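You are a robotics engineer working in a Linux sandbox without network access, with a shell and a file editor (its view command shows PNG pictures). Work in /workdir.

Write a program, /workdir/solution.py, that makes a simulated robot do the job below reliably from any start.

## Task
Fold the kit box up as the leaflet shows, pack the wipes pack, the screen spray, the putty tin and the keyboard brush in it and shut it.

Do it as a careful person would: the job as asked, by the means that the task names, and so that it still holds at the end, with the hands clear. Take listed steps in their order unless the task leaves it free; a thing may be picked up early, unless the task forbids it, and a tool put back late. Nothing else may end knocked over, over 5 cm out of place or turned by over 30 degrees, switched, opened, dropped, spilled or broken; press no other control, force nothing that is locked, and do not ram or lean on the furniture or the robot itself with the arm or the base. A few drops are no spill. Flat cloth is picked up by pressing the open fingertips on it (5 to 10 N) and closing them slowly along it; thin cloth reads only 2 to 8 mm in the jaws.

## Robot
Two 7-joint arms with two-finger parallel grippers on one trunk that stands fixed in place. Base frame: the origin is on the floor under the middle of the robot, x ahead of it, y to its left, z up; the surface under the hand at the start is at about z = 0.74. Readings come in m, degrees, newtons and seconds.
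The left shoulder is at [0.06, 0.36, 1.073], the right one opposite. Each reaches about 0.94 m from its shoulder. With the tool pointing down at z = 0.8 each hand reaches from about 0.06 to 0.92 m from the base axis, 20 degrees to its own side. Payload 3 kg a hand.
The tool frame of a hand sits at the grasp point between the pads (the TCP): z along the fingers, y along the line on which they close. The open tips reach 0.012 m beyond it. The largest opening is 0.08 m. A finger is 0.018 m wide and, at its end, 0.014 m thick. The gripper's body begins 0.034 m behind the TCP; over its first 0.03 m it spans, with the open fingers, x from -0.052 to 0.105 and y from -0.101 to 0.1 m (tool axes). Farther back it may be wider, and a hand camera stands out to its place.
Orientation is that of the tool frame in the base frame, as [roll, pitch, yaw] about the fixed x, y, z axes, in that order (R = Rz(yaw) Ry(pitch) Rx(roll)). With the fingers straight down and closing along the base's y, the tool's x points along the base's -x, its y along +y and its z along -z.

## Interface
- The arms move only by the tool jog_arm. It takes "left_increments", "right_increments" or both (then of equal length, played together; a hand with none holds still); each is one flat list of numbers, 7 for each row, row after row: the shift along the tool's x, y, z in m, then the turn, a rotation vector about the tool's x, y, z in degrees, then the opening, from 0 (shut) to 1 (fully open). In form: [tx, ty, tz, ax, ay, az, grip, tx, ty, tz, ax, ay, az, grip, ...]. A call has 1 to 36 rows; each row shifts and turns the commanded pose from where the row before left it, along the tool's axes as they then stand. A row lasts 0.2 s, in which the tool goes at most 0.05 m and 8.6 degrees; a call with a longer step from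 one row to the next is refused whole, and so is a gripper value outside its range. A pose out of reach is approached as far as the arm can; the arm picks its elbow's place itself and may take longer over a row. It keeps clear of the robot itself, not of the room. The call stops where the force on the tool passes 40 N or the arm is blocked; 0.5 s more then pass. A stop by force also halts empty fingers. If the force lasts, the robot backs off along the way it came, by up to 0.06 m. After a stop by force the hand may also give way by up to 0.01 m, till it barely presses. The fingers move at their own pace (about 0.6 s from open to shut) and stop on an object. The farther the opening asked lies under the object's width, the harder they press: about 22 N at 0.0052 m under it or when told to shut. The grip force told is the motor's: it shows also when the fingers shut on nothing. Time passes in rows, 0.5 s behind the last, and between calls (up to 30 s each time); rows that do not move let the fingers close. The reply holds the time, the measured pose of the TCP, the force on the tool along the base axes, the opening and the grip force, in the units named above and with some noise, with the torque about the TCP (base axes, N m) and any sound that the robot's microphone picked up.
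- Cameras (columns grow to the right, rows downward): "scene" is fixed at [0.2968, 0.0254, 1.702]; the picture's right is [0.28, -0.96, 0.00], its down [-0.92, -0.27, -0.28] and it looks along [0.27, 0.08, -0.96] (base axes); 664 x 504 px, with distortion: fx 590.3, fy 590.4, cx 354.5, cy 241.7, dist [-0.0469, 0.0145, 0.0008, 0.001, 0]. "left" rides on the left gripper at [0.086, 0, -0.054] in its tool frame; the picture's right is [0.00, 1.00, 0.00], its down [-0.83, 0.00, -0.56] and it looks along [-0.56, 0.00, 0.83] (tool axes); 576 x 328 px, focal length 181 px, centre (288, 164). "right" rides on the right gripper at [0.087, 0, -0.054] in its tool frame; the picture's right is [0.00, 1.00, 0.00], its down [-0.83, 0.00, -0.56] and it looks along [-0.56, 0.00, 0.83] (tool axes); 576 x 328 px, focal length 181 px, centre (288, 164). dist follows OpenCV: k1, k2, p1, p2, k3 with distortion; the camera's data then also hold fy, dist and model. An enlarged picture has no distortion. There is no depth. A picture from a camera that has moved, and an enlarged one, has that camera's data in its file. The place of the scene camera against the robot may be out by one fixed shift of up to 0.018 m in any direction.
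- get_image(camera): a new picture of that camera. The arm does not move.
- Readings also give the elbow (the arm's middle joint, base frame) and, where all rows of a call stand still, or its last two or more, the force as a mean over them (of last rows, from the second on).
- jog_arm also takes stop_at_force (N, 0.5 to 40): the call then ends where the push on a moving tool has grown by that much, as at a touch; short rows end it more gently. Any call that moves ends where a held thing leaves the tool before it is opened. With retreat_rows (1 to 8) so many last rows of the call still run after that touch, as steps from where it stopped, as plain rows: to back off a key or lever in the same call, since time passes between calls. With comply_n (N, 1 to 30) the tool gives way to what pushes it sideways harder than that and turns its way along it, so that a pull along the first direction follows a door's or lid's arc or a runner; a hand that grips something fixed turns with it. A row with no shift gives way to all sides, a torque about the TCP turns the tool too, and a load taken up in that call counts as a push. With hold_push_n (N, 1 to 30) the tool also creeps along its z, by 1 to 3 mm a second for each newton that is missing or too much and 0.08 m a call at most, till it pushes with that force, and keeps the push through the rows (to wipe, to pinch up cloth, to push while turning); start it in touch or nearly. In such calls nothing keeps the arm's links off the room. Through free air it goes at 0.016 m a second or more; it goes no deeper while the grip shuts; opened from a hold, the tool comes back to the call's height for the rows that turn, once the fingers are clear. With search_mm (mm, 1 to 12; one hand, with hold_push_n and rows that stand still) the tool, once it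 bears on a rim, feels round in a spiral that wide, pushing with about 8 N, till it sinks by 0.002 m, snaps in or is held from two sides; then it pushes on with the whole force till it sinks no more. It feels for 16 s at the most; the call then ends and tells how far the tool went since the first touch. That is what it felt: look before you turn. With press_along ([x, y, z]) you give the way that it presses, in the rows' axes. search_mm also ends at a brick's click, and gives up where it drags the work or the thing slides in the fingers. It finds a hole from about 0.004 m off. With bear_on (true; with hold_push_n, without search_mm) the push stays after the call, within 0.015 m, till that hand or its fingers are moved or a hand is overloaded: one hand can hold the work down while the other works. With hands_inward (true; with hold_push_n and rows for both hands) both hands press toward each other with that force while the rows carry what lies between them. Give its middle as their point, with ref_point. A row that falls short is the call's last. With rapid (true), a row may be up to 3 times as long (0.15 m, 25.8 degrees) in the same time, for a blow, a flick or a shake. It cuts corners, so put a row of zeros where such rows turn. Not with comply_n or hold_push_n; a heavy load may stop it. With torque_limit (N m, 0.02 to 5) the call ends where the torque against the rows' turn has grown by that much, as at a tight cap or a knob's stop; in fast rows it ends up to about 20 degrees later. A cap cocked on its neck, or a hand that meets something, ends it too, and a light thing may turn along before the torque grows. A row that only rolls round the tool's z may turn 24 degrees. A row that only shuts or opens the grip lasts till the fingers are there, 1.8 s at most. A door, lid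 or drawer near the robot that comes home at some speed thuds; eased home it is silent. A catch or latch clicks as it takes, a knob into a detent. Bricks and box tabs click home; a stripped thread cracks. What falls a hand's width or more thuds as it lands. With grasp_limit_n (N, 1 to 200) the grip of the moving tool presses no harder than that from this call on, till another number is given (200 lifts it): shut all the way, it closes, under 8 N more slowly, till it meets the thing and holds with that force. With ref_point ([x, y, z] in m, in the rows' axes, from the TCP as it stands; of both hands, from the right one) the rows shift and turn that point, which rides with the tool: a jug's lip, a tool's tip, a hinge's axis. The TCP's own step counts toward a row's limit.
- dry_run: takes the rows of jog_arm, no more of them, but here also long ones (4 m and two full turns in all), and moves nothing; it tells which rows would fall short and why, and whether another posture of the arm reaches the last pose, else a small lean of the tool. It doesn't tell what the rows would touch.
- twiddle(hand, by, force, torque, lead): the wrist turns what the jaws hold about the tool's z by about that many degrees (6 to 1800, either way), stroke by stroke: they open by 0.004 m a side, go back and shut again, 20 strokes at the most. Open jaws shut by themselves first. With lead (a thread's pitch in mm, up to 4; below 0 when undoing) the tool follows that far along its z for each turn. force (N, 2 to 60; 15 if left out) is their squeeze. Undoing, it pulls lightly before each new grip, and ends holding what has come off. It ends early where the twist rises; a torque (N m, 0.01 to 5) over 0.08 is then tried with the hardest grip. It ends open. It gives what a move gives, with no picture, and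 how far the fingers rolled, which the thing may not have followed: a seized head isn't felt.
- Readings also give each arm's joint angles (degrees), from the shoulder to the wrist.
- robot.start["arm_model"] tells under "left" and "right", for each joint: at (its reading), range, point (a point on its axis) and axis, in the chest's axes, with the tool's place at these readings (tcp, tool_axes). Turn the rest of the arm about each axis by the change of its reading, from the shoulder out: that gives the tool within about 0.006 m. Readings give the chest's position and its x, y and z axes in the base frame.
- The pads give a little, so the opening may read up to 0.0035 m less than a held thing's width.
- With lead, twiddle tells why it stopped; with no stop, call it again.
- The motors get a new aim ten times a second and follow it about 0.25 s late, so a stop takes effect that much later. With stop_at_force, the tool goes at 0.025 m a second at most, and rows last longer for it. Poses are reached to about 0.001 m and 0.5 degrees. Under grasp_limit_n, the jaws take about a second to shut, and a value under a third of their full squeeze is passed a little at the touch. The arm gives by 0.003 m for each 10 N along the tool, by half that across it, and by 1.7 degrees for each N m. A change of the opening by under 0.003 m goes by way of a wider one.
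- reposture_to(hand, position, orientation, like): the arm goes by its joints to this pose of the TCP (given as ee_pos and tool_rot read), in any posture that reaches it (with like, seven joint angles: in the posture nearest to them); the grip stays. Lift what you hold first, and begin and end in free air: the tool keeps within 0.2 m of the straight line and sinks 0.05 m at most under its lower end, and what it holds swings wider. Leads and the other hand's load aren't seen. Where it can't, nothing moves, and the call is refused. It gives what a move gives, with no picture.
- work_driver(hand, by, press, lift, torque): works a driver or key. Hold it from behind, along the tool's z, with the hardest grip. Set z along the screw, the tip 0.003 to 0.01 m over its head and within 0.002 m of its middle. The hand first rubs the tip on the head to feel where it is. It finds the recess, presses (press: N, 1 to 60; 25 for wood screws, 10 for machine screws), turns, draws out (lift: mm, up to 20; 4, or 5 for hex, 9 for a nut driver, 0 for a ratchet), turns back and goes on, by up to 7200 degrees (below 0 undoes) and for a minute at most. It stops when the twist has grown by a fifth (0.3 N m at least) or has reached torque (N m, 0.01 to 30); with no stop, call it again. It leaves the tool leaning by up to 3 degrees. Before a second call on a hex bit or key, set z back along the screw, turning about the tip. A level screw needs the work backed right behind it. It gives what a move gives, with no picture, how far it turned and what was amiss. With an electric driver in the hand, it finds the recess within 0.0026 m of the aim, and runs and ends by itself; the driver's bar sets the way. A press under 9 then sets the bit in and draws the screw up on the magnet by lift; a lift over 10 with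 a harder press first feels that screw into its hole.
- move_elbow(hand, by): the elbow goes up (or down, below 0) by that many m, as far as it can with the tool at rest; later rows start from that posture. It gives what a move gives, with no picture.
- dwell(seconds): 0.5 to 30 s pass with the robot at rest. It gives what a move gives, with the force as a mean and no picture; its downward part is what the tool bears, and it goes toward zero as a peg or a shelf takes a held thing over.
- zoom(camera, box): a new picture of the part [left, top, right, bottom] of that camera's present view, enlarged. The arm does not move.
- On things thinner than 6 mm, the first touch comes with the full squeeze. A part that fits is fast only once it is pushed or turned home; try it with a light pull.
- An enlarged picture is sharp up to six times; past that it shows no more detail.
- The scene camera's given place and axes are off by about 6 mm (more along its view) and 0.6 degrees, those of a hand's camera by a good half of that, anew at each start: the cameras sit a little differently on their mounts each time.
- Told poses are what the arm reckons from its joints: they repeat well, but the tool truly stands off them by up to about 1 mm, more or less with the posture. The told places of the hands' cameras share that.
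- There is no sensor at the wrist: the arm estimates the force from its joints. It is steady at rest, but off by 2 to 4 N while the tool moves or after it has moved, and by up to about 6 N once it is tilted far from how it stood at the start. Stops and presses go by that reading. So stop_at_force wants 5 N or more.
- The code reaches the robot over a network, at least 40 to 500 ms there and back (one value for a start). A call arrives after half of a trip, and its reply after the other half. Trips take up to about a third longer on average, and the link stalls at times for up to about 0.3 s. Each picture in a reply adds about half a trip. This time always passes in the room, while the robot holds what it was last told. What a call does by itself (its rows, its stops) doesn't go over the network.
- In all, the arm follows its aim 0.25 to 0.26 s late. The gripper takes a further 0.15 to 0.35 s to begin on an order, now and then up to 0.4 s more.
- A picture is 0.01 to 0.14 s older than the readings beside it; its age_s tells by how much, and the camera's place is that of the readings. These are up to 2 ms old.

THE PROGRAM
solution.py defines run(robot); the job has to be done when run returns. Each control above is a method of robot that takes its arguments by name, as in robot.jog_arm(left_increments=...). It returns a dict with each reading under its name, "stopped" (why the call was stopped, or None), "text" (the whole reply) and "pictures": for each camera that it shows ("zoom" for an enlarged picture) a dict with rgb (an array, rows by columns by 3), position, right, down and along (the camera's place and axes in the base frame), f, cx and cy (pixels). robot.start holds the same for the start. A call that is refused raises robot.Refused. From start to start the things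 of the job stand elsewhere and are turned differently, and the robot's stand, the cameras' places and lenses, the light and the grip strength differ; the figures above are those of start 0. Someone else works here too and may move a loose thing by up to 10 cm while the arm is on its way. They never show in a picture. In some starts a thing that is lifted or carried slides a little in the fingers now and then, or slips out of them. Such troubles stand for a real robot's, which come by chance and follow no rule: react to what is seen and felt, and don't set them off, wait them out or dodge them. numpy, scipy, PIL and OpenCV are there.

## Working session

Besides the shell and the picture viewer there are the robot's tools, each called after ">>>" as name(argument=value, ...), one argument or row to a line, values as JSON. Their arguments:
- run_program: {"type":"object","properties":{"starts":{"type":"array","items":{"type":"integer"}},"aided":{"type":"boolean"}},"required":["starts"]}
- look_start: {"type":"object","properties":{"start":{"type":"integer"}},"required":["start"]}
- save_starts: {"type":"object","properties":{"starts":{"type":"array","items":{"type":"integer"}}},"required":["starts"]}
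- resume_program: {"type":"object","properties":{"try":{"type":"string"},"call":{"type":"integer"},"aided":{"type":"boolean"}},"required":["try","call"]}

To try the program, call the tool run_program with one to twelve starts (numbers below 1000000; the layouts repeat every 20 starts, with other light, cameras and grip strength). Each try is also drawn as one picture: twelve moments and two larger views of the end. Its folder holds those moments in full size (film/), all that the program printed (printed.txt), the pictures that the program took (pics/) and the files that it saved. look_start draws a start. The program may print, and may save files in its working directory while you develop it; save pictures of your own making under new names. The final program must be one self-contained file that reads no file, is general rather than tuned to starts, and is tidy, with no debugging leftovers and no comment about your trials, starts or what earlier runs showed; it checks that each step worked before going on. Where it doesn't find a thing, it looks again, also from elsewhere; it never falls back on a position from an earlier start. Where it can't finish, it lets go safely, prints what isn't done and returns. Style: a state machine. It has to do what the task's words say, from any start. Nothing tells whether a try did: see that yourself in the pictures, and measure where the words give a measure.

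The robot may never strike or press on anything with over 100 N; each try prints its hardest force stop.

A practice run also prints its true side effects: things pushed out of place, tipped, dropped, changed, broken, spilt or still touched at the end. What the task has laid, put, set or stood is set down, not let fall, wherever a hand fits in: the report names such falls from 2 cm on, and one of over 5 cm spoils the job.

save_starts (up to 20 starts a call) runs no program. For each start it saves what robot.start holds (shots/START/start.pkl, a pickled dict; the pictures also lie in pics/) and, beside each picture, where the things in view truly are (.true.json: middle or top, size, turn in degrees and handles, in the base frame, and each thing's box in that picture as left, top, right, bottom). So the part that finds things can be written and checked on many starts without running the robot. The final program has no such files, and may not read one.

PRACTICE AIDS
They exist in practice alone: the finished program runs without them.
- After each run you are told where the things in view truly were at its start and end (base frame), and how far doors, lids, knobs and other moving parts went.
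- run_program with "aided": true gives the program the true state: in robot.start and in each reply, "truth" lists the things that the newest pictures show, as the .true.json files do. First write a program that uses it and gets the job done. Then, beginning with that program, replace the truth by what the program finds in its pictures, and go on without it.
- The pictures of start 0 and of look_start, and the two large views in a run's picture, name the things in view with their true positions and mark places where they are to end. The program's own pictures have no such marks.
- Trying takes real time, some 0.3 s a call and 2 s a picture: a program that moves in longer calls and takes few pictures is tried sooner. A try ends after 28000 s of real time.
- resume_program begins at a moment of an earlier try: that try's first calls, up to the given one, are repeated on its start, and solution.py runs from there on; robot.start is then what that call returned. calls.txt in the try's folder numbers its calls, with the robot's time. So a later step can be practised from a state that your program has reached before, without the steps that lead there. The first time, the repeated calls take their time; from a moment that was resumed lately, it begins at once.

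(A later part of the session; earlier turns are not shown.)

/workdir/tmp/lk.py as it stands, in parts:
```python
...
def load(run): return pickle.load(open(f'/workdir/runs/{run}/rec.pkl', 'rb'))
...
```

>>> run_program(
  starts=[0,1,3,5,12,17],
  aided=true,
)

```text
start 0: the program ran to its end; ended at 226 s after 133 calls; force stops 0; side effects: kit box is still touched; kit box lid is still touched; picture: runs/081_start0/film.png
truly, at the start (base frame, m): kit box middle [0.513, 0.023, 0.741], turned 28.0 degrees; wipes pack middle [0.713, 0.143, 0.75], turned -73.0 degrees; kit box inside top [0.512, 0.024, 0.743], turned 28.0 degrees; screen spray middle [0.709, 0.276, 0.75], turned -50.0 degrees; putty tin middle [0.733, -0.043, 0.75], turned 69.0 degrees; keyboard brush middle [0.739, 0.05, 0.749], turned -169.0 degrees; kit box right lid wing middle [0.493, 0.257, 0.741], turned to 0.0 degrees (shut 90.0, open 0.0); kit box right back ear middle [0.552, 0.167, 0.741], turned to 0.0 degrees (shut 90.0, open 0.0); kit box lid middle [0.412, 0.21, 0.741], turned to -0.0 degrees (shut 90.0, open 0.0); kit box left front ear middle [0.474, -0.123, 0.741], turned to -0.0 degrees (shut 90.0, open 0.0); kit box back wall middle [0.461, 0.118, 0.741], turned to -0.0 degrees (shut 90.0, open 0.0); kit box wall top middle [0.578, -0.098, 0.741], turned to -0.0 degrees (shut 90.0, open 0.0); kit box inner wall middle [0.591, -0.122, 0.741], turned to 0.0 degrees (shut 90.0, open 0.0); kit box front wall middle [0.564, -0.073, 0.741], turned to -0.0 degrees (shut 90.0, open 0.0); kit box right side middle [0.604, 0.072, 0.741], turned to -0.0 degrees (shut 90.0, open 0.0); kit box lid flap middle [0.365, 0.297, 0.741], turned to 0.0 degrees (shut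 90.0, open 0.0)
truly, at the end (base frame, m): kit box middle [0.519, 0.029, 0.741], turned 30.0 degrees; wipes pack middle [0.713, 0.143, 0.75], turned -73.0 degrees; kit box inside top [0.518, 0.031, 0.743], turned 30.0 degrees; screen spray middle [0.709, 0.276, 0.75], turned -50.0 degrees; putty tin middle [0.733, -0.043, 0.75], turned 69.0 degrees; keyboard brush middle [0.739, 0.05, 0.749], turned -169.0 degrees; kit box wall top middle [0.56, -0.04, 0.792], turned to 69.7 degrees (shut 90.0, open 0.0); kit box back wall middle [0.464, 0.123, 0.741], turned to -0.0 degrees (shut 90.0, open 0.0); kit box right back ear middle [0.54, 0.166, 0.766], turned to -17.8 degrees (shut 90.0, open 0.0); kit box inner wall middle [0.558, -0.037, 0.769], turned to 108.3 degrees (shut 90.0, open 0.0); kit box front wall middle [0.562, -0.043, 0.766], turned to 89.8 degrees (shut 90.0, open 0.0); kit box lid middle [0.412, 0.212, 0.741], turned to 0.0 degrees (shut 90.0, open 0.0); kit box right lid wing middle [0.491, 0.263, 0.742], turned to 1.2 degrees (shut 90.0, open 0.0); kit box right side middle [0.587, 0.069, 0.766], turned to 90.5 degrees (shut 90.0, open 0.0); kit box left side middle [0.451, -0.01, 0.766], turned to 90.8 degrees (shut 90.0, open 0.0); kit box left back ear middle [0.388, 0.076, 0.766], turned to -22.9 degrees (shut 90.0, open 0.0)
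truly, parts that move: kit box right lid wing turns from 90 (shut) to 0 (open) degrees: 0 at the start, 0 to 4 on the way, 1.2 at the end; kit box right back ear turns from 90 (shut) to 0 (open) degrees: 0 at the start, -36.4 to 1.2 on the way, -17.8 at the end; kit box lid turns from 90 (shut) to 0 (open) degrees: -0 at the start, -0 to 5.7 on the way, 0 at the end; kit box left front ear turns from 90 (shut) to 0 (open) degrees: -0 at the start, -44.4 to 139.3 on the way, 89.6 at the end; kit box back wall turns from 90 (shut) to 0 (open) degrees: -0 at the start, -0 to 13.4 on the way, -0 at the end; kit box wall top turns from 90 (shut) to 0 (open) degrees: -0 at the start, -0 to 98.1 on the way, 69.7 at the end; kit box inner wall turns from 90 (shut) to 0 (open) degrees: 0 at the start, 0 to 110.1 on the way, 108.3 at the end; kit box front wall turns from 90 (shut) to 0 (open) degrees: -0 at the start, -0 to 90.5 on the way, 89.8 at the end
fold side walls: a side wall did not come up
TROUBLE fold_side_walls a side wall did not come up
TROUBLE lock_front_wall the tabs did not click
su0 ssw15 fsw53! fsw68 ffe79 sfw96 rfw112 lfw117!

start 1: the program ran to its end; ended at 477 s after 242 calls; force stops 0; side effects: none; picture: runs/081_start1/film.png
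truly, at the start (base frame, m): kit box middle [0.563, 0.041, 0.741], turned -6.0 degrees; wipes pack middle [0.794, 0.116, 0.75], turned 81.0 degrees; kit box inside top [0.563, 0.043, 0.743], turned -6.0 degrees; screen spray middle [0.781, 0.29, 0.75], turned 24.0 degrees; putty tin middle [0.743, -0.104, 0.75], turned -140.0 degrees; keyboard brush middle [0.803, -0.006, 0.749], turned -148.0 degrees; kit box inner wall middle [0.546, -0.122, 0.741], turned to 0.0 degrees (shut 90.0, open 0.0); kit box wall top middle [0.549, -0.095, 0.741], turned to -0.0 degrees (shut 90.0, open 0.0); kit box front wall middle [0.552, -0.067, 0.741], turned to -0.0 degrees (shut 90.0, open 0.0); kit box left front ear middle [0.449, -0.057, 0.741], turned to -0.0 degrees (shut 90.0, open 0.0); kit box lid middle [0.586, 0.252, 0.741], turned to 0.0 degrees (shut 90.0, open 0.0); kit box lid flap middle [0.596, 0.351, 0.741], turned to 0.0 degrees (shut 90.0, open 0.0); kit box right front ear middle [0.655, -0.079, 0.741], turned to -0.0 degrees (shut 90.0, open 0.0); kit box right lid wing middle [0.679, 0.246, 0.741], turned to 0.0 degrees (shut 90.0, open 0.0); kit box left lid wing middle [0.493, 0.265, 0.741], turned to 0.0 degrees (shut 90.0, open 0.0); kit box back wall middle [0.575, 0.149, 0.741], turned to -0.0 degrees (shut 90.0, open 0.0)
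truly, at the end (base frame, m): kit box middle [0.53, -0.051, 0.741], turned 0.0 degrees; wipes pack middle [0.794, 0.116, 0.75], turned 81.0 degrees; kit box inside top [0.53, -0.049, 0.743], turned 0.0 degrees; screen spray middle [0.781, 0.29, 0.75], turned 24.0 degrees; putty tin middle [0.743, -0.104, 0.75], turned -140.0 degrees; keyboard brush middle [0.803, -0.006, 0.749], turned -148.0 degrees; box leaflet middle [0.973, 0.09, 0.873], turned -83.0 degrees; kit box right side middle [0.609, -0.051, 0.766], turned to 89.8 degrees (shut 90.0, open 0.0); kit box right back ear middle [0.581, 0.031, 0.766], turned to 88.0 degrees (shut 90.0, open 0.0); kit box right lid wing middle [0.603, 0.145, 0.813], turned to 93.2 degrees (shut 90.0, open 0.0); kit box lid flap middle [0.53, 0.212, 0.843], turned to 98.3 degrees (shut 90.0, open 0.0); kit box wall top middle [0.53, -0.132, 0.791], turned to 85.6 degrees (shut 90.0, open 0.0); kit box back wall middle [0.53, 0.055, 0.752], turned to 24.8 degrees (shut 90.0, open 0.0); kit box inner wall middle [0.53, -0.128, 0.767], turned to 93.6 degrees (shut 90.0, open 0.0); kit box front wall middle [0.53, -0.135, 0.766], turned to 89.4 degrees (shut 90.0, open 0.0); kit box lid middle [0.53, 0.15, 0.794], turned to -1.1 degrees (shut 90.0, open 0.0)
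truly, parts that move: kit box inner wall turns from 90 (shut) to 0 (open) degrees: 0 at the start, 0 to 108.5 on the way, 93.6 at the end; kit box wall top turns from 90 (shut) to 0 (open) degrees: -0 at the start, -0 to 97.4 on the way, 85.6 at the end; kit box front wall turns from 90 (shut) to 0 (open) degrees: -0 at the start, -0 to 90.6 on the way, 89.4 at the end; kit box left front ear turns from 90 (shut) to 0 (open) degrees: -0 at the start, -27.8 to 143.7 on the way, 89.6 at the end; kit box lid turns from 90 (shut) to 0 (open) degrees: 0 at the start, -2.2 to 1.8 on the way, -1.1 at the end; kit box lid flap turns from 90 (shut) to 0 (open) degrees: 0 at the start, 0 to 172 on the way, 98.3 at the end; kit box right front ear turns from 90 (shut) to 0 (open) degrees: -0 at the start, -49.5 to 137.2 on the way, 89.6 at the end; kit box right lid wing turns from 90 (shut) to 0 (open) degrees: 0 at the start, -0.1 to 172 on the way, 93.2 at the end
pick thing: a move ended early: out of reach
TROUBLE pick_thing a move ended early: out of reach
TROUBLE pick_thing a move ended early: out of reach
su0 ssw15 fsw55 ffe66 sfw83 rfw99 lfw104 mr121 fbe137 slf154 clf193(gap18) rbw213 pt227! cp234 pt237!

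start 3: the program ran to its end; ended at 127 s after 77 calls; force stops 1, the hardest at 40 N; side effects: none; picture: runs/081_start3/film.png
truly, at the start (base frame, m): kit box middle [0.422, -0.013, 0.741], turned 18.0 degrees; wipes pack middle [0.614, 0.031, 0.75], turned 116.0 degrees; kit box inside top [0.421, -0.011, 0.743], turned 18.0 degrees; screen spray middle [0.608, 0.134, 0.75], turned -77.0 degrees; putty tin middle [0.513, -0.254, 0.75], turned 88.0 degrees; keyboard brush middle [0.638, -0.227, 0.749], turned -102.0 degrees; kit box right back ear middle [0.487, 0.122, 0.741], turned to 0.0 degrees (shut 90.0, open 0.0); kit box inner wall middle [0.473, -0.169, 0.741], turned to 0.0 degrees (shut 90.0, open 0.0); kit box right lid wing middle [0.444, 0.221, 0.741], turned to 0.0 degrees (shut 90.0, open 0.0); kit box right side middle [0.521, 0.019, 0.741], turned to -0.0 degrees (shut 90.0, open 0.0); kit box back wall middle [0.388, 0.09, 0.741], turned to -0.0 degrees (shut 90.0, open 0.0); kit box wall top middle [0.465, -0.143, 0.741], turned to -0.0 degrees (shut 90.0, open 0.0); kit box right front ear middle [0.555, -0.085, 0.741], turned to -0.0 degrees (shut 90.0, open 0.0); kit box lid middle [0.356, 0.189, 0.741], turned to 0.0 degrees (shut 90.0, open 0.0); folded teal t-shirt middle [0.464, -0.479, 0.769], turned -89.0 degrees; kit box front wall middle [0.456, -0.116, 0.741], turned to -0.0 degrees (shut 90.0, open 0.0)
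truly, at the end (base frame, m): kit box middle [0.428, -0.008, 0.741], turned 20.0 degrees; wipes pack middle [0.614, 0.031, 0.75], turned 116.0 degrees; kit box inside top [0.427, -0.006, 0.743], turned 20.0 degrees; screen spray middle [0.608, 0.134, 0.75], turned -77.0 degrees; putty tin middle [0.513, -0.254, 0.75], turned 88.0 degrees; keyboard brush middle [0.638, -0.227, 0.749], turned -102.0 degrees; kit box right side middle [0.503, 0.019, 0.766], turned to 89.7 degrees (shut 90.0, open 0.0); kit box left side middle [0.354, -0.034, 0.766], turned to 90.4 degrees (shut 90.0, open 0.0); kit box left front ear middle [0.38, -0.139, 0.766], turned to -21.3 degrees (shut 90.0, open 0.0); kit box right back ear middle [0.475, 0.122, 0.766], turned to -19.0 degrees (shut 90.0, open 0.0); kit box right front ear middle [0.548, -0.08, 0.766], turned to -18.7 degrees (shut 90.0, open 0.0); kit box left back ear middle [0.309, 0.063, 0.766], turned to -21.6 degrees (shut 90.0, open 0.0); kit box front wall middle [0.464, -0.11, 0.742], turned to 0.0 degrees (shut 90.0, open 0.0); kit box back wall middle [0.392, 0.095, 0.741], turned to -0.0 degrees (shut 90.0, open 0.0); kit box wall top middle [0.474, -0.137, 0.742], turned to -0.0 degrees (shut 90.0, open 0.0); kit box inner wall middle [0.483, -0.162, 0.742], turned to -0.0 degrees (shut 90.0, open 0.0)
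truly, parts that move: kit box right back ear turns from 90 (shut) to 0 (open) degrees: 0 at the start, -38.7 to 1.2 on the way, -19 at the end; kit box inner wall turns from 90 (shut) to 0 (open) degrees: 0 at the start, 0 to 0 on the way, -0 at the end; kit box right lid wing turns from 90 (shut) to 0 (open) degrees: 0 at the start, 0 to 4.1 on the way, 1.4 at the end; kit box right side turns from 90 (shut) to 0 (open) degrees: -0 at the start, -0 to 150.7 on the way, 89.7 at the end; kit box back wall turns from 90 (shut) to 0 (open) degrees: -0 at the start, -0 to 13.4 on the way, -0 at the end; kit box wall top turns from 90 (shut) to 0 (open) degrees: -0 at the start, -0 to -0 on the way, -0 at the end; kit box right front ear turns from 90 (shut) to 0 (open) degrees: -0 at the start, -38.2 to 0.1 on the way, -18.7 at the end; kit box lid turns from 90 (shut) to 0 (open) degrees: 0 at the start, 0 to 0 on the way, 0 at the end
start side walls: a move ended early: stopped in row 2 (right hand): the force on the tool passed its limit at 40 N (the readings are from after the stop); the commanded pose is now the measured one
TROUBLE start_side_walls a move ended early: stopped in row 2 (right hand): the force on the tool passed its limit at 40 N (the readings are from after the stop); the commanded pose is now the measured one
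TROUBLE fold_side_walls a side wall did not come up
su0 ssw15! ssw27 fsw64!

start 5: the program ran to its end; ended at 188 s after 103 calls; force stops 0; side effects: none; picture: runs/081_start5/film.png
truly, at the start (base frame, m): kit box middle [0.416, -0.025, 0.741], turned -18.0 degrees; wipes pack middle [0.655, 0.117, 0.75], turned 100.0 degrees; kit box inside top [0.417, -0.023, 0.743], turned -18.0 degrees; screen spray middle [0.666, 0.242, 0.75], turned -11.0 degrees; putty tin middle [0.603, -0.117, 0.75], turned -88.0 degrees; keyboard brush middle [0.681, -0.043, 0.749], turned 9.0 degrees; kit box lid flap middle [0.51, 0.272, 0.741], turned to 0.0 degrees (shut 90.0, open 0.0); kit box lid middle [0.48, 0.177, 0.741], turned to 0.0 degrees (shut 90.0, open 0.0); kit box right lid wing middle [0.57, 0.152, 0.741], turned to 0.0 degrees (shut 90.0, open 0.0); kit box left lid wing middle [0.392, 0.209, 0.741], turned to 0.0 degrees (shut 90.0, open 0.0); kit box right front ear middle [0.482, -0.161, 0.741], turned to -0.0 degrees (shut 90.0, open 0.0); kit box back wall middle [0.449, 0.079, 0.741], turned to -0.0 degrees (shut 90.0, open 0.0); kit box right back ear middle [0.548, 0.047, 0.741], turned to 0.0 degrees (shut 90.0, open 0.0); kit box wall top middle [0.375, -0.155, 0.741], turned to -0.0 degrees (shut 90.0, open 0.0); kit box front wall middle [0.384, -0.129, 0.741], turned to -0.0 degrees (shut 90.0, open 0.0); kit box inner wall middle [0.367, -0.182, 0.741], turned to 0.0 degrees (shut 90.0, open 0.0)
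truly, at the end (base frame, m): kit box middle [0.41, -0.02, 0.741], turned -21.0 degrees; wipes pack middle [0.655, 0.117, 0.75], turned 100.0 degrees; kit box inside top [0.411, -0.018, 0.743], turned -21.0 degrees; screen spray middle [0.666, 0.242, 0.75], turned -11.0 degrees; putty tin middle [0.603, -0.117, 0.75], turned -88.0 degrees; keyboard brush middle [0.681, -0.043, 0.749], turned 9.0 degrees; kit box right side middle [0.484, -0.048, 0.766], turned to 89.7 degrees (shut 90.0, open 0.0); kit box left side middle [0.337, 0.008, 0.766], turned to 91.9 degrees (shut 90.0, open 0.0); kit box left back ear middle [0.364, 0.111, 0.766], turned to -26.6 degrees (shut 90.0, open 0.0); kit box right front ear middle [0.453, -0.153, 0.766], turned to -18.1 degrees (shut 90.0, open 0.0); kit box left front ear middle [0.287, -0.087, 0.766], turned to -26.2 degrees (shut 90.0, open 0.0); kit box right back ear middle [0.531, 0.048, 0.766], turned to -18.2 degrees (shut 90.0, open 0.0); kit box back wall middle [0.45, 0.082, 0.742], turned to 0.6 degrees (shut 90.0, open 0.0); kit box front wall middle [0.371, -0.121, 0.742], turned to 0.0 degrees (shut 90.0, open 0.0); kit box wall top middle [0.361, -0.147, 0.742], turned to -0.0 degrees (shut 90.0, open 0.0); kit box inner wall middle [0.351, -0.173, 0.742], turned to -0.0 degrees (shut 90.0, open 0.0)
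truly, parts that move: kit box lid flap turns from 90 (shut) to 0 (open) degrees: 0 at the start, 0 to 0 on the way, 0 at the end; kit box lid turns from 90 (shut) to 0 (open) degrees: 0 at the start, 0 to 0 on the way, 0 at the end; kit box right lid wing turns from 90 (shut) to 0 (open) degrees: 0 at the start, 0 to 0 on the way, 0 at the end; kit box left lid wing turns from 90 (shut) to 0 (open) degrees: 0 at the start, 0 to 2 on the way, 1.4 at the end; kit box right front ear turns from 90 (shut) to 0 (open) degrees: -0 at the start, -36.4 to 0.4 on the way, -18.1 at the end; kit box back wall turns from 90 (shut) to 0 (open) degrees: -0 at the start, -0 to 15.5 on the way, 0.6 at the end; kit box right back ear turns from 90 (shut) to 0 (open) degrees: 0 at the start, -36.9 to 0.2 on the way, -18.2 at the end; kit box wall top turns from 90 (shut) to 0 (open) degrees: -0 at the start, -0 to -0 on the way, -0 at the end
fold side walls: a side wall did not come up
TROUBLE fold_side_walls a side wall did not come up
TROUBLE fold_side_walls a side wall did not come up
su0 ssw15 fsw75! fsw90!

start 12: the program ran to its end; ended at 159 s after 89 calls; force stops 2, the hardest at 44 N; side effects: kit box is still touched; kit box lid is still touched; kit box left front ear is still touched; picture: runs/081_start12/film.png
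truly, at the start (base frame, m): kit box middle [0.458, 0.203, 0.741], turned 161.0 degrees; wipes pack middle [0.649, 0.096, 0.75], turned -141.0 degrees; kit box inside top [0.457, 0.202, 0.743], turned 161.0 degrees; screen spray middle [0.734, 0.301, 0.75], turned -113.0 degrees; putty tin middle [0.682, -0.079, 0.75], turned -61.0 degrees; keyboard brush middle [0.639, -0.175, 0.749], turned 162.0 degrees; kit box left lid wing middle [0.475, -0.031, 0.741], turned to 0.0 degrees (shut 90.0, open 0.0); kit box inner wall middle [0.512, 0.358, 0.741], turned to -0.0 degrees (shut 90.0, open 0.0); kit box wall top middle [0.503, 0.332, 0.741], turned to -0.0 degrees (shut 90.0, open 0.0); kit box lid flap middle [0.355, -0.09, 0.741], turned to 0.0 degrees (shut 90.0, open 0.0); kit box left back ear middle [0.52, 0.067, 0.741], turned to 0.0 degrees (shut 90.0, open 0.0); kit box lid middle [0.388, 0.003, 0.741], turned to 0.0 degrees (shut 90.0, open 0.0); kit box front wall middle [0.494, 0.306, 0.741], turned to -0.0 degrees (shut 90.0, open 0.0); kit box left front ear middle [0.592, 0.273, 0.741], turned to -0.0 degrees (shut 90.0, open 0.0); kit box right front ear middle [0.396, 0.341, 0.741], turned to -0.0 degrees (shut 90.0, open 0.0); kit box back wall middle [0.422, 0.101, 0.741], turned to -0.0 degrees (shut 90.0, open 0.0)
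truly, at the end (base frame, m): kit box middle [0.498, 0.205, 0.743], turned 160.0 degrees; wipes pack middle [0.649, 0.096, 0.75], turned -141.0 degrees; kit box inside top [0.497, 0.203, 0.744], turned 160.0 degrees; screen spray middle [0.734, 0.301, 0.75], turned -113.0 degrees; putty tin middle [0.682, -0.079, 0.75], turned -61.0 degrees; keyboard brush middle [0.639, -0.175, 0.749], turned 162.0 degrees; kit box left front ear middle [0.625, 0.273, 0.764], turned to -22.0 degrees (shut 90.0, open 0.0); kit box back wall middle [0.461, 0.103, 0.742], turned to -1.5 degrees (shut 90.0, open 0.0); kit box left back ear middle [0.553, 0.073, 0.764], turned to -26.1 degrees (shut 90.0, open 0.0); kit box wall top middle [0.545, 0.333, 0.743], turned to -0.0 degrees (shut 90.0, open 0.0); kit box front wall middle [0.536, 0.307, 0.743], turned to 0.3 degrees (shut 90.0, open 0.0); kit box inner wall middle [0.555, 0.359, 0.743], turned to -0.0 degrees (shut 90.0, open 0.0); kit box lid middle [0.425, 0.006, 0.742], turned to 1.4 degrees (shut 90.0, open 0.0); kit box left lid wing middle [0.512, -0.03, 0.742], turned to 1.3 degrees (shut 90.0, open 0.0); kit box left side middle [0.578, 0.176, 0.767], turned to 74.5 degrees (shut 90.0, open 0.0); kit box right back ear middle [0.381, 0.133, 0.767], turned to -9.0 degrees (shut 90.0, open 0.0)
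truly, parts that move: kit box left lid wing turns from 90 (shut) to 0 (open) degrees: 0 at the start, 0 to 3.9 on the way, 1.3 at the end; kit box inner wall turns from 90 (shut) to 0 (open) degrees: -0 at the start, -0 to -0 on the way, -0 at the end; kit box wall top turns from 90 (shut) to 0 (open) degrees: -0 at the start, -0 to -0 on the way, -0 at the end; kit box lid flap turns from 90 (shut) to 0 (open) degrees: 0 at the start, 0 to 0.1 on the way, 0.1 at the end; kit box left back ear turns from 90 (shut) to 0 (open) degrees: 0 at the start, -55.6 to 1.3 on the way, -26.1 at the end; kit box lid turns from 90 (shut) to 0 (open) degrees: 0 at the start, -0.1 to 6 on the way, 1.4 at the end; kit box front wall turns from 90 (shut) to 0 (open) degrees: -0 at the start, -0 to 3.5 on the way, 0.3 at the end; kit box left front ear turns from 90 (shut) to 0 (open) degrees: -0 at the start, -54.7 to -0 on the way, -22 at the end
fold front ears: a move ended early: stopped in row 4 (left hand): the force on the tool passed its limit at 44 N (the readings are from after the stop); the commanded pose is now the measured one
TROUBLE fold_front_ears a move ended early: stopped in row 4 (left hand): the force on the tool passed its limit at 44 N (the readings are from after the stop); the commanded pose is now the measured one
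TROUBLE fold_front_ears a move ended early: stopped in row 4 (left hand): the force on the tool passed its limit at 43 N (the readings are from after the stop); the commanded pose is now the measured one
su0 ssw15(gap12) fsw53 ffe66! ffe80!

start 17: the program ran to its end; ended at 610 s after 299 calls; force stops 0; side effects: kit spray is still touched; picture: runs/081_start17/film.png
truly, at the start (base frame, m): kit box middle [0.511, -0.153, 0.741], turned 10.0 degrees; wipes pack middle [0.717, 0.173, 0.75], turned -102.0 degrees; kit box inside top [0.511, -0.152, 0.743], turned 10.0 degrees; screen spray middle [0.767, 0.058, 0.75], turned -106.0 degrees; putty tin middle [0.742, -0.188, 0.75], turned 74.0 degrees; keyboard brush middle [0.698, -0.086, 0.749], turned 112.0 degrees; kit box front wall middle [0.531, -0.26, 0.741], turned to -0.0 degrees (shut 90.0, open 0.0); kit box left front ear middle [0.429, -0.28, 0.741], turned to -0.0 degrees (shut 90.0, open 0.0); kit box wall top middle [0.536, -0.288, 0.741], turned to -0.0 degrees (shut 90.0, open 0.0); kit box inner wall middle [0.541, -0.315, 0.741], turned to 0.0 degrees (shut 90.0, open 0.0); kit box left side middle [0.409, -0.172, 0.741], turned to -0.0 degrees (shut 90.0, open 0.0); kit box right front ear middle [0.633, -0.243, 0.741], turned to -0.0 degrees (shut 90.0, open 0.0); kit box right side middle [0.613, -0.135, 0.741], turned to -0.0 degrees (shut 90.0, open 0.0); kit box back wall middle [0.492, -0.046, 0.741], turned to -0.0 degrees (shut 90.0, open 0.0); kit box left back ear middle [0.39, -0.066, 0.741], turned to 0.0 degrees (shut 90.0, open 0.0); kit box right lid wing middle [0.564, 0.076, 0.741], turned to 0.0 degrees (shut 90.0, open 0.0)
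truly, at the end (base frame, m): kit box middle [0.492, -0.151, 0.741], turned 1.0 degrees; wipes pack middle [0.717, 0.173, 0.75], turned -102.0 degrees; kit box inside top [0.492, -0.149, 0.743], turned 1.0 degrees; screen spray middle [0.769, -0.024, 0.811], turned -93.0 degrees; putty tin middle [0.538, -0.121, 0.753], turned 61.0 degrees; keyboard brush middle [0.529, -0.183, 0.752], turned -3.0 degrees; box leaflet middle [0.937, -0.047, 0.873], turned -89.0 degrees; kit box right lid wing middle [0.562, 0.035, 0.828], turned to 93.5 degrees (shut 90.0, open 0.0); kit box right back ear middle [0.543, -0.066, 0.766], turned to 83.8 degrees (shut 90.0, open 0.0); kit box right side middle [0.571, -0.149, 0.766], turned to 89.0 degrees (shut 90.0, open 0.0); folded teal t-shirt middle [0.564, -0.529, 0.769], turned -89.0 degrees; folded teal t-shirt middle [0.569, -0.522, 0.75], turned -91.0 degrees; kit box back wall middle [0.49, -0.046, 0.755], turned to 33.3 degrees (shut 90.0, open 0.0); kit box lid middle [0.488, 0.041, 0.811], turned to -1.1 degrees (shut 90.0, open 0.0); kit box lid flap middle [0.487, 0.095, 0.868], turned to 98.4 degrees (shut 90.0, open 0.0); kit box wall top middle [0.494, -0.232, 0.791], turned to 84.0 degrees (shut 90.0, open 0.0)
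truly, parts that move: kit box front wall turns from 90 (shut) to 0 (open) degrees: -0 at the start, -0 to 90.5 on the way, 89.4 at the end; kit box left front ear turns from 90 (shut) to 0 (open) degrees: -0 at the start, -35.6 to 139.1 on the way, 89.6 at the end; kit box wall top turns from 90 (shut) to 0 (open) degrees: -0 at the start, -0 to 97.2 on the way, 84 at the end; kit box inner wall turns from 90 (shut) to 0 (open) degrees: 0 at the start, 0 to 110.2 on the way, 95.1 at the end; kit box left side turns from 90 (shut) to 0 (open) degrees: -0 at the start, -0 to 150.2 on the way, 89 at the end; kit box right front ear turns from 90 (shut) to 0 (open) degrees: -0 at the start, -35.3 to 138.9 on the way, 89.6 at the end; kit box right side turns from 90 (shut) to 0 (open) degrees: -0 at the start, -0 to 150 on the way, 89 at the end; kit box back wall turns from 90 (shut) to 0 (open) degrees: -0 at the start, -0.3 to 88.4 on the way, 33.3 at the end
pack thing: a move ended early: out of reach
TROUBLE pack_thing a move ended early: out of reach
TROUBLE pack_thing a move ended early: out of reach
su0 ssw15 fsw55 ffe66 sfw82 rfw99 lfw104 mr121 fbe137 slf154 clf190(gap19) rbw209 pt223 pt235 cp241 pt244 pt256 cp262 pt265 pt277! cp282 pt286 pt298!
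```

```bash
cd /workdir && for s in 0 3 5; do echo "--- $s"; grep -v things runs/081_start$s/log.txt | cut -c1-230 | sed -n '1,40p' | grep -v "^   at\|survey" | head -22; done; python3 tmp/cl.py 081_start3 19 24; python3 tmp/cl.py 081_start3 66 77
```

```text
--- 0
  look #20 sh1.00/283 at 513,22,28 err[-0.4 -0.5] 0.4 
  look #36 sh0.87/180 at 516,23,29 err[ 0.2 -1.8] -0.0 fw=10/13 nw=5/3
  look #39 sh0.88/244 at 516,23,29 err[ 0.1 -0.9] -0.0 fw=12/13 nw=5/3
  look #53 sh0.82/217 at 511,21,29 err[-1.3 -1. ] 0.1 fw=18/18 nw=16/13
== start_side_walls #15-53 t=79 gap 46('cam', 'wrist') fmax 27 sw[52, 46]
  look #56 sh0.82/194 at 512,22,29 err[-0. -1.] 0.1 fw=15/18 nw=15/13
  look #60 sh0.89/233 at 517,26,30 err[-0.2 -1. ] -0.3 fw=136/136 nw=127/126
  look #66 sh0.98/313 at 518,28,30 err[ 0.9 -0.3] 0.1 fw=92/89 ffe=-17/-17 fbe=-18/-18 nw=95/90 nfe=-19/-18 nbe=-20/-19
TROUBLE fold_side_walls a side wall did not come up
 at #66 t=106 F[-110 -22 87][-0 0 -2]w70 D[106 20 87][1 0 0]w70 fbe=-18 ffe=-17 fw=89 nbe=-19 nfe=-18 nw=90 box[-0.9  0.3  1. ] tilt0
== fold_side_walls #53-66 t=106 gap 29('cam', 'block') fmax 26 sw[50, 46]
  look #71 sh0.99/308 at 518,28,30 err[ 0.9 -0.6] 0.0 fw=92/89 ffe=-17/-17 fbe=-18/-18 nw=98/90 nfe=-20/-18 nbe=-21/-19
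  look #75 sh0.90/202 at 519,28,30 err[-0.4 -0.5] 0.3 fw=134/134 ffe=-17/-17 fbe=-17/-18 nw=133/133 nfe=-19/-18 nbe=-19/-19
== fold_side_walls #68-79 t=137 gap 28('cam', 'block') fmax 17 sw[50, 44]
  look #83 sh0.98/278 at 519,29,31 err[0.5 0. ] -0.4 fw=91/90 ffe=-19/-18 fbe=-19/-18 nw=91 nfe=-23 nbe=-16/-23
  look #96 sh0.99/150 at 519,29,31 err[ 0.2 -0.3] -0.3 fw=85/84 ffe=75/73 fbe=-19/-18 nw=86 nfe=80/73 nbe=-16
== fold_front_ears #79-96 t=164 gap 37('bar', 'block') fmax 20 sw[45, 60]
  look #112 sh0.94/153 at 519,30,31 err[-0.3 -0.4] 0.6 fr=18/13 ri=0/7 fw=82/82 ffe=74/73 fbe=-20/-18 nw=83 nfe=79 nbe=-16/-23
== start_front_wall #96-112 t=184 gap 140('bar', 'block') fmax 22 sw[45, 60]
== roll_front_wall #112-117 t=200 gap 31('bar', 'bar') fmax 20 sw[45, 49]
TROUBLE lock_front_wall the tabs did not click
 at #133 t=226 F[-1 -78 76][1 1 0]w80 D[42 113 15][2 4 18]w80 fbe=-18 ffe=90 fw=90 fw=1 fr=90 in=108 nfe=90 ri=70 box[-0.2 -0.5  1. ] tilt0
--- 3
  look #20 sh0.89/243 at 424,-13,19 err[ 2.3 -0.7] 0.8 
   ! 25 ['stopped in row 2 (right hand): the force on the tool passed its limit at 40 N (the readings are from after the stop); the commanded pose is now the measured one']
TROUBLE start_side_walls a move ended early: stopped in row 2 (right hand): the force on the tool passed its limit at 40 N (the readings are from after the stop); the commanded pose is now the measured one
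 at #25 t=40 F[-142 -22 12][1 -1 1]w60 D[93 23 71][1 1 -1]w80  box[-2.3  0.7  1. ] tilt0
== start_side_walls #15-25 t=40 gap 68('bar', 'bar') fmax 2 sw[58, 49]
  look #30 sh0.83/228 at 425,-13,19 err[ 2.6 -0.9] 0.8 
  look #47 sh0.72/157 at 427,-13,19 err[ 1.4 -2.8] 0.2 fw=10/13 nw=7/5
  look #50 sh0.85/230 at 426,-12,19 err[ 0.8 -1.2] 0.2 fw=13/13 nw=8/5
  look #64 sh0.76/193 at 422,-12,19 err[-0.5 -0.7] -0.1 fw=19/18 nw=17/13
== start_side_walls #27-64 t=98 gap 42('bar', 'j6') fmax 24 sw[48, 42]
  look #67 sh0.82/219 at 422,-12,19 err[-0.3 -1.1] -0.2 fw=19/18 nw=16/13
  look #71 sh0.83/212 at 428,-9,19 err[ 1.  -0.4] 0.5 fw=137/137 ffe=0/-3 fbe=0/-3 nw=126/126
  look #77 sh0.92/324 at 430,-8,20 err[ 2.2 -0.4] -0.0 fw=93/90 ffe=-17/-19 fbe=-19/-19 nw=97/90 nfe=-23/-21 nbe=-23/-22
TROUBLE fold_side_walls a side wall did not come up
 at #77 t=127 F[-112 -22 86][0 0 -0]w70 D[106 19 86][1 -0 -2]w70 fbe=-19 ffe=-19 fw=90 nbe=-22 nfe=-21 nw=90 box[-2.2  0.4  1. ] tilt0
== fold_side_walls #64-77 t=127 gap 31('cam', 'block') fmax 26 sw[47, 42]
--- 5
  look #20 sh0.96/287 at 416,-24,-18 err[-0.5  0.5] 0.2 
  look #36 sh0.81/191 at 416,-26,-18 err[-0.3 -1. ] -0.0 fw=9/12 nw=10/10
  look #39 sh0.83/259 at 416,-26,-18 err[-0.8 -0.8] -0.0 fw=12/12 nw=11/10
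  look #55 sh0.85/208 at 417,-26,-18 err[-0.8 -1.2] -0.0 fw=12/15 nw=11/10
  look #58 sh0.87/259 at 417,-25,-18 err[-1.2 -0.3] -0.1 fw=14/15 nw=12/10
  look #75 sh0.88/247 at 410,-22,-19 err[-1.5 -0.7] -0.2 fw=20/21 nw=16/14
== start_side_walls #15-75 t=123 gap 41('wrist', 'cam') fmax 26 sw[45, 51]
  look #78 sh0.84/251 at 411,-22,-19 err[-1.1 -0.6] -0.2 fw=20/21 nw=15/14
  look #82 sh0.93/239 at 414,-23,-20 err[-1.2 -0.5] 0.2 fw=132/136 nw=130/128
  look #88 sh0.94/359 at 414,-21,-21 err[-0.5  0.4] -0.6 fw=91/90 ffe=-18/-18 fbe=-18/-18 nw=89/90 nfe=-18/-20 nbe=-20/-21
TROUBLE fold_side_walls a side wall did not come up
 at #88 t=153 F[110 -23 86][-1 0 -1]w70 D[-109 20 86][-1 2 1]w70 fbe=-18 ffe=-18 fw=90 nbe=-21 nfe=-20 nw=90 box[ 0.5 -0.4  1. ] tilt0
== fold_side_walls #75-88 t=153 gap 32('block', 'cam') fmax 29 sw[45, 50]
  look #93 sh0.94/346 at 414,-21,-21 err[-0.6  0.8] -0.6 fw=91/90 ffe=-18/-18 fbe=-17/-18 nw=89/90 nfe=-18/-20 nbe=-19/-21
  look #97 sh0.92/197 at 411,-21,-21 err[-0.9 -0. ] 0.0 fw=132/133 ffe=-18/-18 fbe=-16/-18 nw=127/135 nfe=-18/-20 nbe=-15/-21
  look #103 sh0.95/361 at 410,-19,-22 err[-0.4  1.1] -0.6 fw=91/90 ffe=-19/-18 fbe=-18/-18 nw=93/92 nfe=-24/-26 nbe=-26/-27
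TROUBLE fold_side_walls a side wall did not come up
 at #103 t=187 F[111 -23 86][-0 -0 -1]w70 D[-108 20 87][0 2 0]w70 fbe=-18 ffe=-18 fw=90 nbe=-27 nfe=-26 nw=92 box[ 0.4 -1.1  1. ] tilt0
== fold_side_walls #90-103 t=187 gap 31('block', 'cam') fmax 19 sw[42, 49]
21 jog2 F[-142.4 -22.9 30.3][-0 -1 1]w60 D[93.1 23 71.2][1 1 -1]w80 box=[-2 1 1] tilt=0
22 jog3 F[-142.5 -22.3 15.1][0 -0 1]w60 D[93.2 22.9 71.2][1 2 -1]w80
23 jog4 F[-142.4 -22.7 13 ][0 -1 1]w60 D[93.2 23 71.2][1 1 -1]w80
24 jog1 F[-142.4 -22.7 13 ][0 -1 1]w60 D[93.2 23 71.2][1 1 -1]w80
68 jog5 F[-142.7 -21.5 14.7][1 0 1]w70 D[141 20.8 14.5][2 0 0]w70 box=[0 1 1] fbe=1 fro=1 fs=18 ns=13 tilt=0
69 jog23 F[-66.9 -21.9 38.1][-5 0 -0]w70 D[68.8 21.6 37.6][9 -2 3]w70 box=[6 1 1] fbe=-2 ffe=-2 fs=137 ns=126 tilt=0
72 jog9 F[-57.7 -21.1 34.9][-17 -4 19]w70 D[58.6 21.2 33.9][14 1 18]w70 box=[2 2 1] fbe=-14 ffe=-14 fs=145 nbe=-12 nfe=-12 ns=144 tilt=0
73 dwe0 F[-54.4 -21.3 30.3][-9 1 7]w70 D[56.4 21.2 30.6][10 -0 11]w70 box=[2 2 1] fbe=-39 ffe=-38 fs=151 nbe=-45 nfe=-44 ns=152 tilt=0
74 jog10 F[-115.6 -22.1 43.5][0 -0 -1]w70 D[115.9 21 43 ][0 0 -1]w70 box=[0 1 1] fbe=-19 ffe=-19 fs=90 nbe=-22 nfe=-21 ns=90 tilt=0
75 jog2 F[-109 -22.7 86.2][0 0 -0]w70 D[108.6 20.7 86.4][1 -0 -2]w70
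```

```bash
cd /workdir && python3 tmp/cl.py 081_start0 115 133 | cut -c1-150 | sed 's/ D\[[^w]*w80//; s/fbe=[-0-9]* //; s/ffe=90 //; s/nfe=90 //; s/tilt=0//'; python3 tmp/cl.py 081_start17 104 121 | sed 's/ D\[[^w]*w80//; s/fbe=[-0-9]* //; s/ffe=90 //; s/nfe=90 //; s/tilt=0//' | cut -c1-120; grep -h heard runs/081_start{1,17}/log.txt; python3 - <<'E'
import pickle,numpy as np,glob,json
out=[]
for i in range(20):
    T={}
    for f in glob.glob(f'shots/{i}/pics/*.true.json'):
        d=json.load(open(f)); d=d if isinstance(d,list) else d['things']
        T.update({t['name']:t for t in d})
    for n in ('wipes pack','screen spray','putty tin','keyboard brush'):
        if n in T:
            c=np.array(T[n]['centre'][:2])*1000; d=[np.hypot(c[0]-60,c[1]-y) for y in (360,-360)]
            if min(d)>740: out.append(f"{i}{n[0]}:{min(d):.0f}")
print(' '.join(out))
E
grep -h "out of reach" runs/081_start{1,17}/log.txt | cut -c1-250 | head -8; grep "^ at" runs/081_start{1,17}/log.txt | cut -c1-110
```

```text
115 jog13 F[-42.1 -150.5 74.5][3 -2 1]w43 box=[0 0 1] ffe=73 flw=1 fro=27 fs=82 inn=12 nfe=73 rim=73 
116 jog13 F[-42.1 -82.7 62.7][2 -0 6]w44 box=[0 0 1] ffe=106 flw=1 fro=88 inn=10 nfe=105 ns=84 rim=72 
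117 jog20 F[-42 -73.3 29.1][2 -2 9]w24 box=[0 0 1] flw=1 fro=90 inn=58 ns=91 rim=98 
118 jog2 F[-42.5 -72.8 26.9][4 -5 4]w24 box=[0 0 1] flw=1 fro=90 inn=60 ns=91 rim=97 
119 jog5 F[-42.6 -74.8 27.4][2 4 5]w22 box=[0 0 1] flw=1 fro=89 inn=66 ns=91 rim=94 
120 jog4 F[-42.6 -73 23 ][-3 -5 7]w25 box=[0 0 1] flw=1 fro=89 inn=61 ns=91 rim=97 
121 jog5 F[-42.5 -75.9 23.4][1 4 4]w20 box=[-0 -0 1] flw=1 fro=89 inn=82 ns=91 rim=83 
122 jog4 F[-42.8 -73.9 20.6][-2 -6 3]w23 box=[-0 -0 1] flw=1 fro=90 inn=78 ns=91 rim=85 
123 jog5 F[-42.4 -80.7 21.3][-2 -2 7]w9 box=[-0 -0 1] flw=1 fro=90 inn=110 ns=91 rim=70 
124 jog2 F[-43.2 -78.5 19.8][-1 -2 2]w14 box=[0 0 1] flw=1 fro=90 inn=109 ns=91 rim=70 
125 jog4 F[-42.9 -80.8 19.9][-2 -1 3]w9 box=[-0 -0 1] flw=1 fro=90 inn=110 ns=91 rim=71 
126 jog3 F[-42.4 -78.5 19.6][-1 -4 4]w14 box=[-0 -0 1] flw=1 fro=90 inn=109 ns=91 rim=70 
127 jog4 F[-42.4 -80.9 19.8][1 -0 -0]w9 box=[-0 -0 1] flw=1 fro=90 inn=110 ns=91 rim=70 
128 jog2 F[-43.2 -78.3 20.3][2 0 -1]w26 box=[-0 -0 1] flw=1 fro=90 inn=109 ns=91 rim=70 
129 jog14 F[-1.1 -78.9 81.5][1 1 -2]w80 box=[-0 -0 1] flw=1 fro=90 fs=90 inn=108 rim=70 
130 jog3 F[-0.7 -78.9 66.2][1 -1 2]w80 box=[-0 -0 1] flw=1 fro=90 inn=108 ns=91 rim=70 
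131 jog4 F[-0.7 -78.9 65.8][-2 -3 14]w80 box=[-0 -0 1] flw=1 fro=90 fs=90 inn=108 rim=70 
132 jog3 F[-0.7 -78.9 65.7][-4 -3 22]w80
133 jog2 F[-1.2 -78.3 76.5][1 1 0]w80
104 jog20 F[-42.1 -73.2 28.6][-2 0 6]w23 box=[-0 1 1] flw=1 fro=90 inn=60 ns=90 rim=97 
105 jog2 F[-42.6 -71.3 27 ][-1 -1 3]w28 box=[-0 1 1] flw=1 fro=90 inn=56 ns=90 rim=97 
106 jog5 F[-42.5 -80.6 28.3][-3 -1 8]w9 box=[-1 -0 1] flw=1 fro=90 inn=110 ns=90 rim=70 
107 jog3 F[-42.5 -79.1 21.7][0 1 -3]w13 box=[-1 -0 1] flw=1 fro=90 inn=109 ns=90 rim=70 
108 jog4 F[-42 -81.5 22.1][1 4 -2]w9 box=[-1 -1 2] flw=1 fro=90 inn=109 ns=90 rim=71 
109 jog3 F[-42.2 -79.9 19.7][-2 -1 -1]w13 box=[-1 -1 2] flw=1 fro=90 inn=102 ns=90 rim=77 
110 jog4 F[-42 -81.7 19.6][-2 3 -2]w9 box=[0 -2 2] flw=1 fro=90 inn=102 ns=90 rim=78 
111 jog3 F[-42.4 -79.9 19.9][-2 -2 -1]w13 box=[0 -2 1] flw=1 fro=90 inn=101 ns=90 rim=78 
112 jog4 F[-41.8 -82 19.7][-1 4 -1]w9 box=[0 -2 1] flw=1 fro=90 inn=101 ns=90 rim=79 
113 jog3 F[-42.1 -80 20.1][-3 -2 -1]w13 box=[0 -2 1] flw=1 fro=90 inn=100 ns=90 rim=79 
114 jog4 F[-42.2 -82.5 19.3][-0 4 -1]w9 box=[0 -2 1] flw=1 fro=90 inn=101 ns=90 rim=80 
115 jog2 F[-42.8 -81.1 20.4][0 2 -2]w26 box=[0 -2 1] flw=1 fro=90 inn=99 ns=90 rim=80 
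116 jog14 F[0.1 -81 81.5][-1 0 -2]w80 box=[0 -2 1] flw=1 fro=90 fs=90 inn=99 rim=80 
117 jog3 F[-0.4 -80.6 65.7][-0 -0 -1]w80 box=[0 -2 1] flw=1 fro=90 inn=98 ns=90 rim=81 
118 jog4 F[-0.6 -79.9 64.9][-2 0 10]w80 box=[0 -2 1] flw=1 fro=90 inn=98 ns=90 rim=82 
119 jog3 F[-0.3 -79.6 64.3][-6 1 18]w80 box=[0 -2 1] flw=1 fro=90 inn=91 ns=90 rim=88 
120 jog2 F[-0.3 -79.6 64.2][-7 1 21]w80 box=[0 -2 1] flw=1 fro=90 inn=90 ns=90 rim=89 
121 jog2 F[-0.6 -80.2 74.8][0 0 -2]w80 box=[0 -2 1] flw=1 fro=89 inn=90 ns=90 rim=89 
   ! 114 ['heard: click, click']
   ! 117 ['heard: click, click']
0p:744 0k:746 1w:773 1k:823 2p:765 2k:758 4w:756 4p:787 4k:762 7w:743 9w:750 9k:759 11s:757 11k:780 13w:759 14k:741 15w:746 15k:776 16k:754 17s:769 18w:741
   ! 232 ['right hand out of reach, approached as far as the arm can: row 9 (row 9: the arm is stretched; short by 0.019 m and 4.0 degrees)']
TROUBLE pick_thing a move ended early: out of reach
   ! 242 ['right hand out of reach, approached as far as the arm can: row 9 (row 9: the arm is stretched; short by 0.019 m and 3.0 degrees)']
TROUBLE pick_thing a move ended early: out of reach
   ! 278 ['left hand out of reach, approached as far as the arm can: row 6 (row 6: the arm is stretched; short by 0.008 m and 1.0 degrees)']
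TROUBLE pack_thing a move ended early: out of reach
   ! 299 ['left hand out of reach, approached as far as the arm can: row 6 (row 6: the arm is stretched; short by 0.01 m and 2.0 degrees)']
TROUBLE pack_thing a move ended early: out of reach
runs/081_start1/log.txt: at #232 t=459 F[258 36 194][1 -0 1]w80 D[-100 521 239][1 -1 1]w80 ba=25 fbe=88 fw=90 
runs/081_start1/log.txt: at #242 t=476 F[257 35 191][-0 -0 0]w80 D[-99 520 239][-1 -2 1]w80 ba=25 fbe=88 fw=90
runs/081_start17/log.txt: at #278 t=569 F[-70 -317 239][-1 1 -4]w80 D[277 121 81][-0 -1 0]w29 ba=33 fbe=84 fw=
runs/081_start17/log.txt: at #299 t=610 F[-71 -318 240][-1 0 -3]w80 D[279 122 80][-2 -0 -2]w29 ba=33 fbe=84 fw
```

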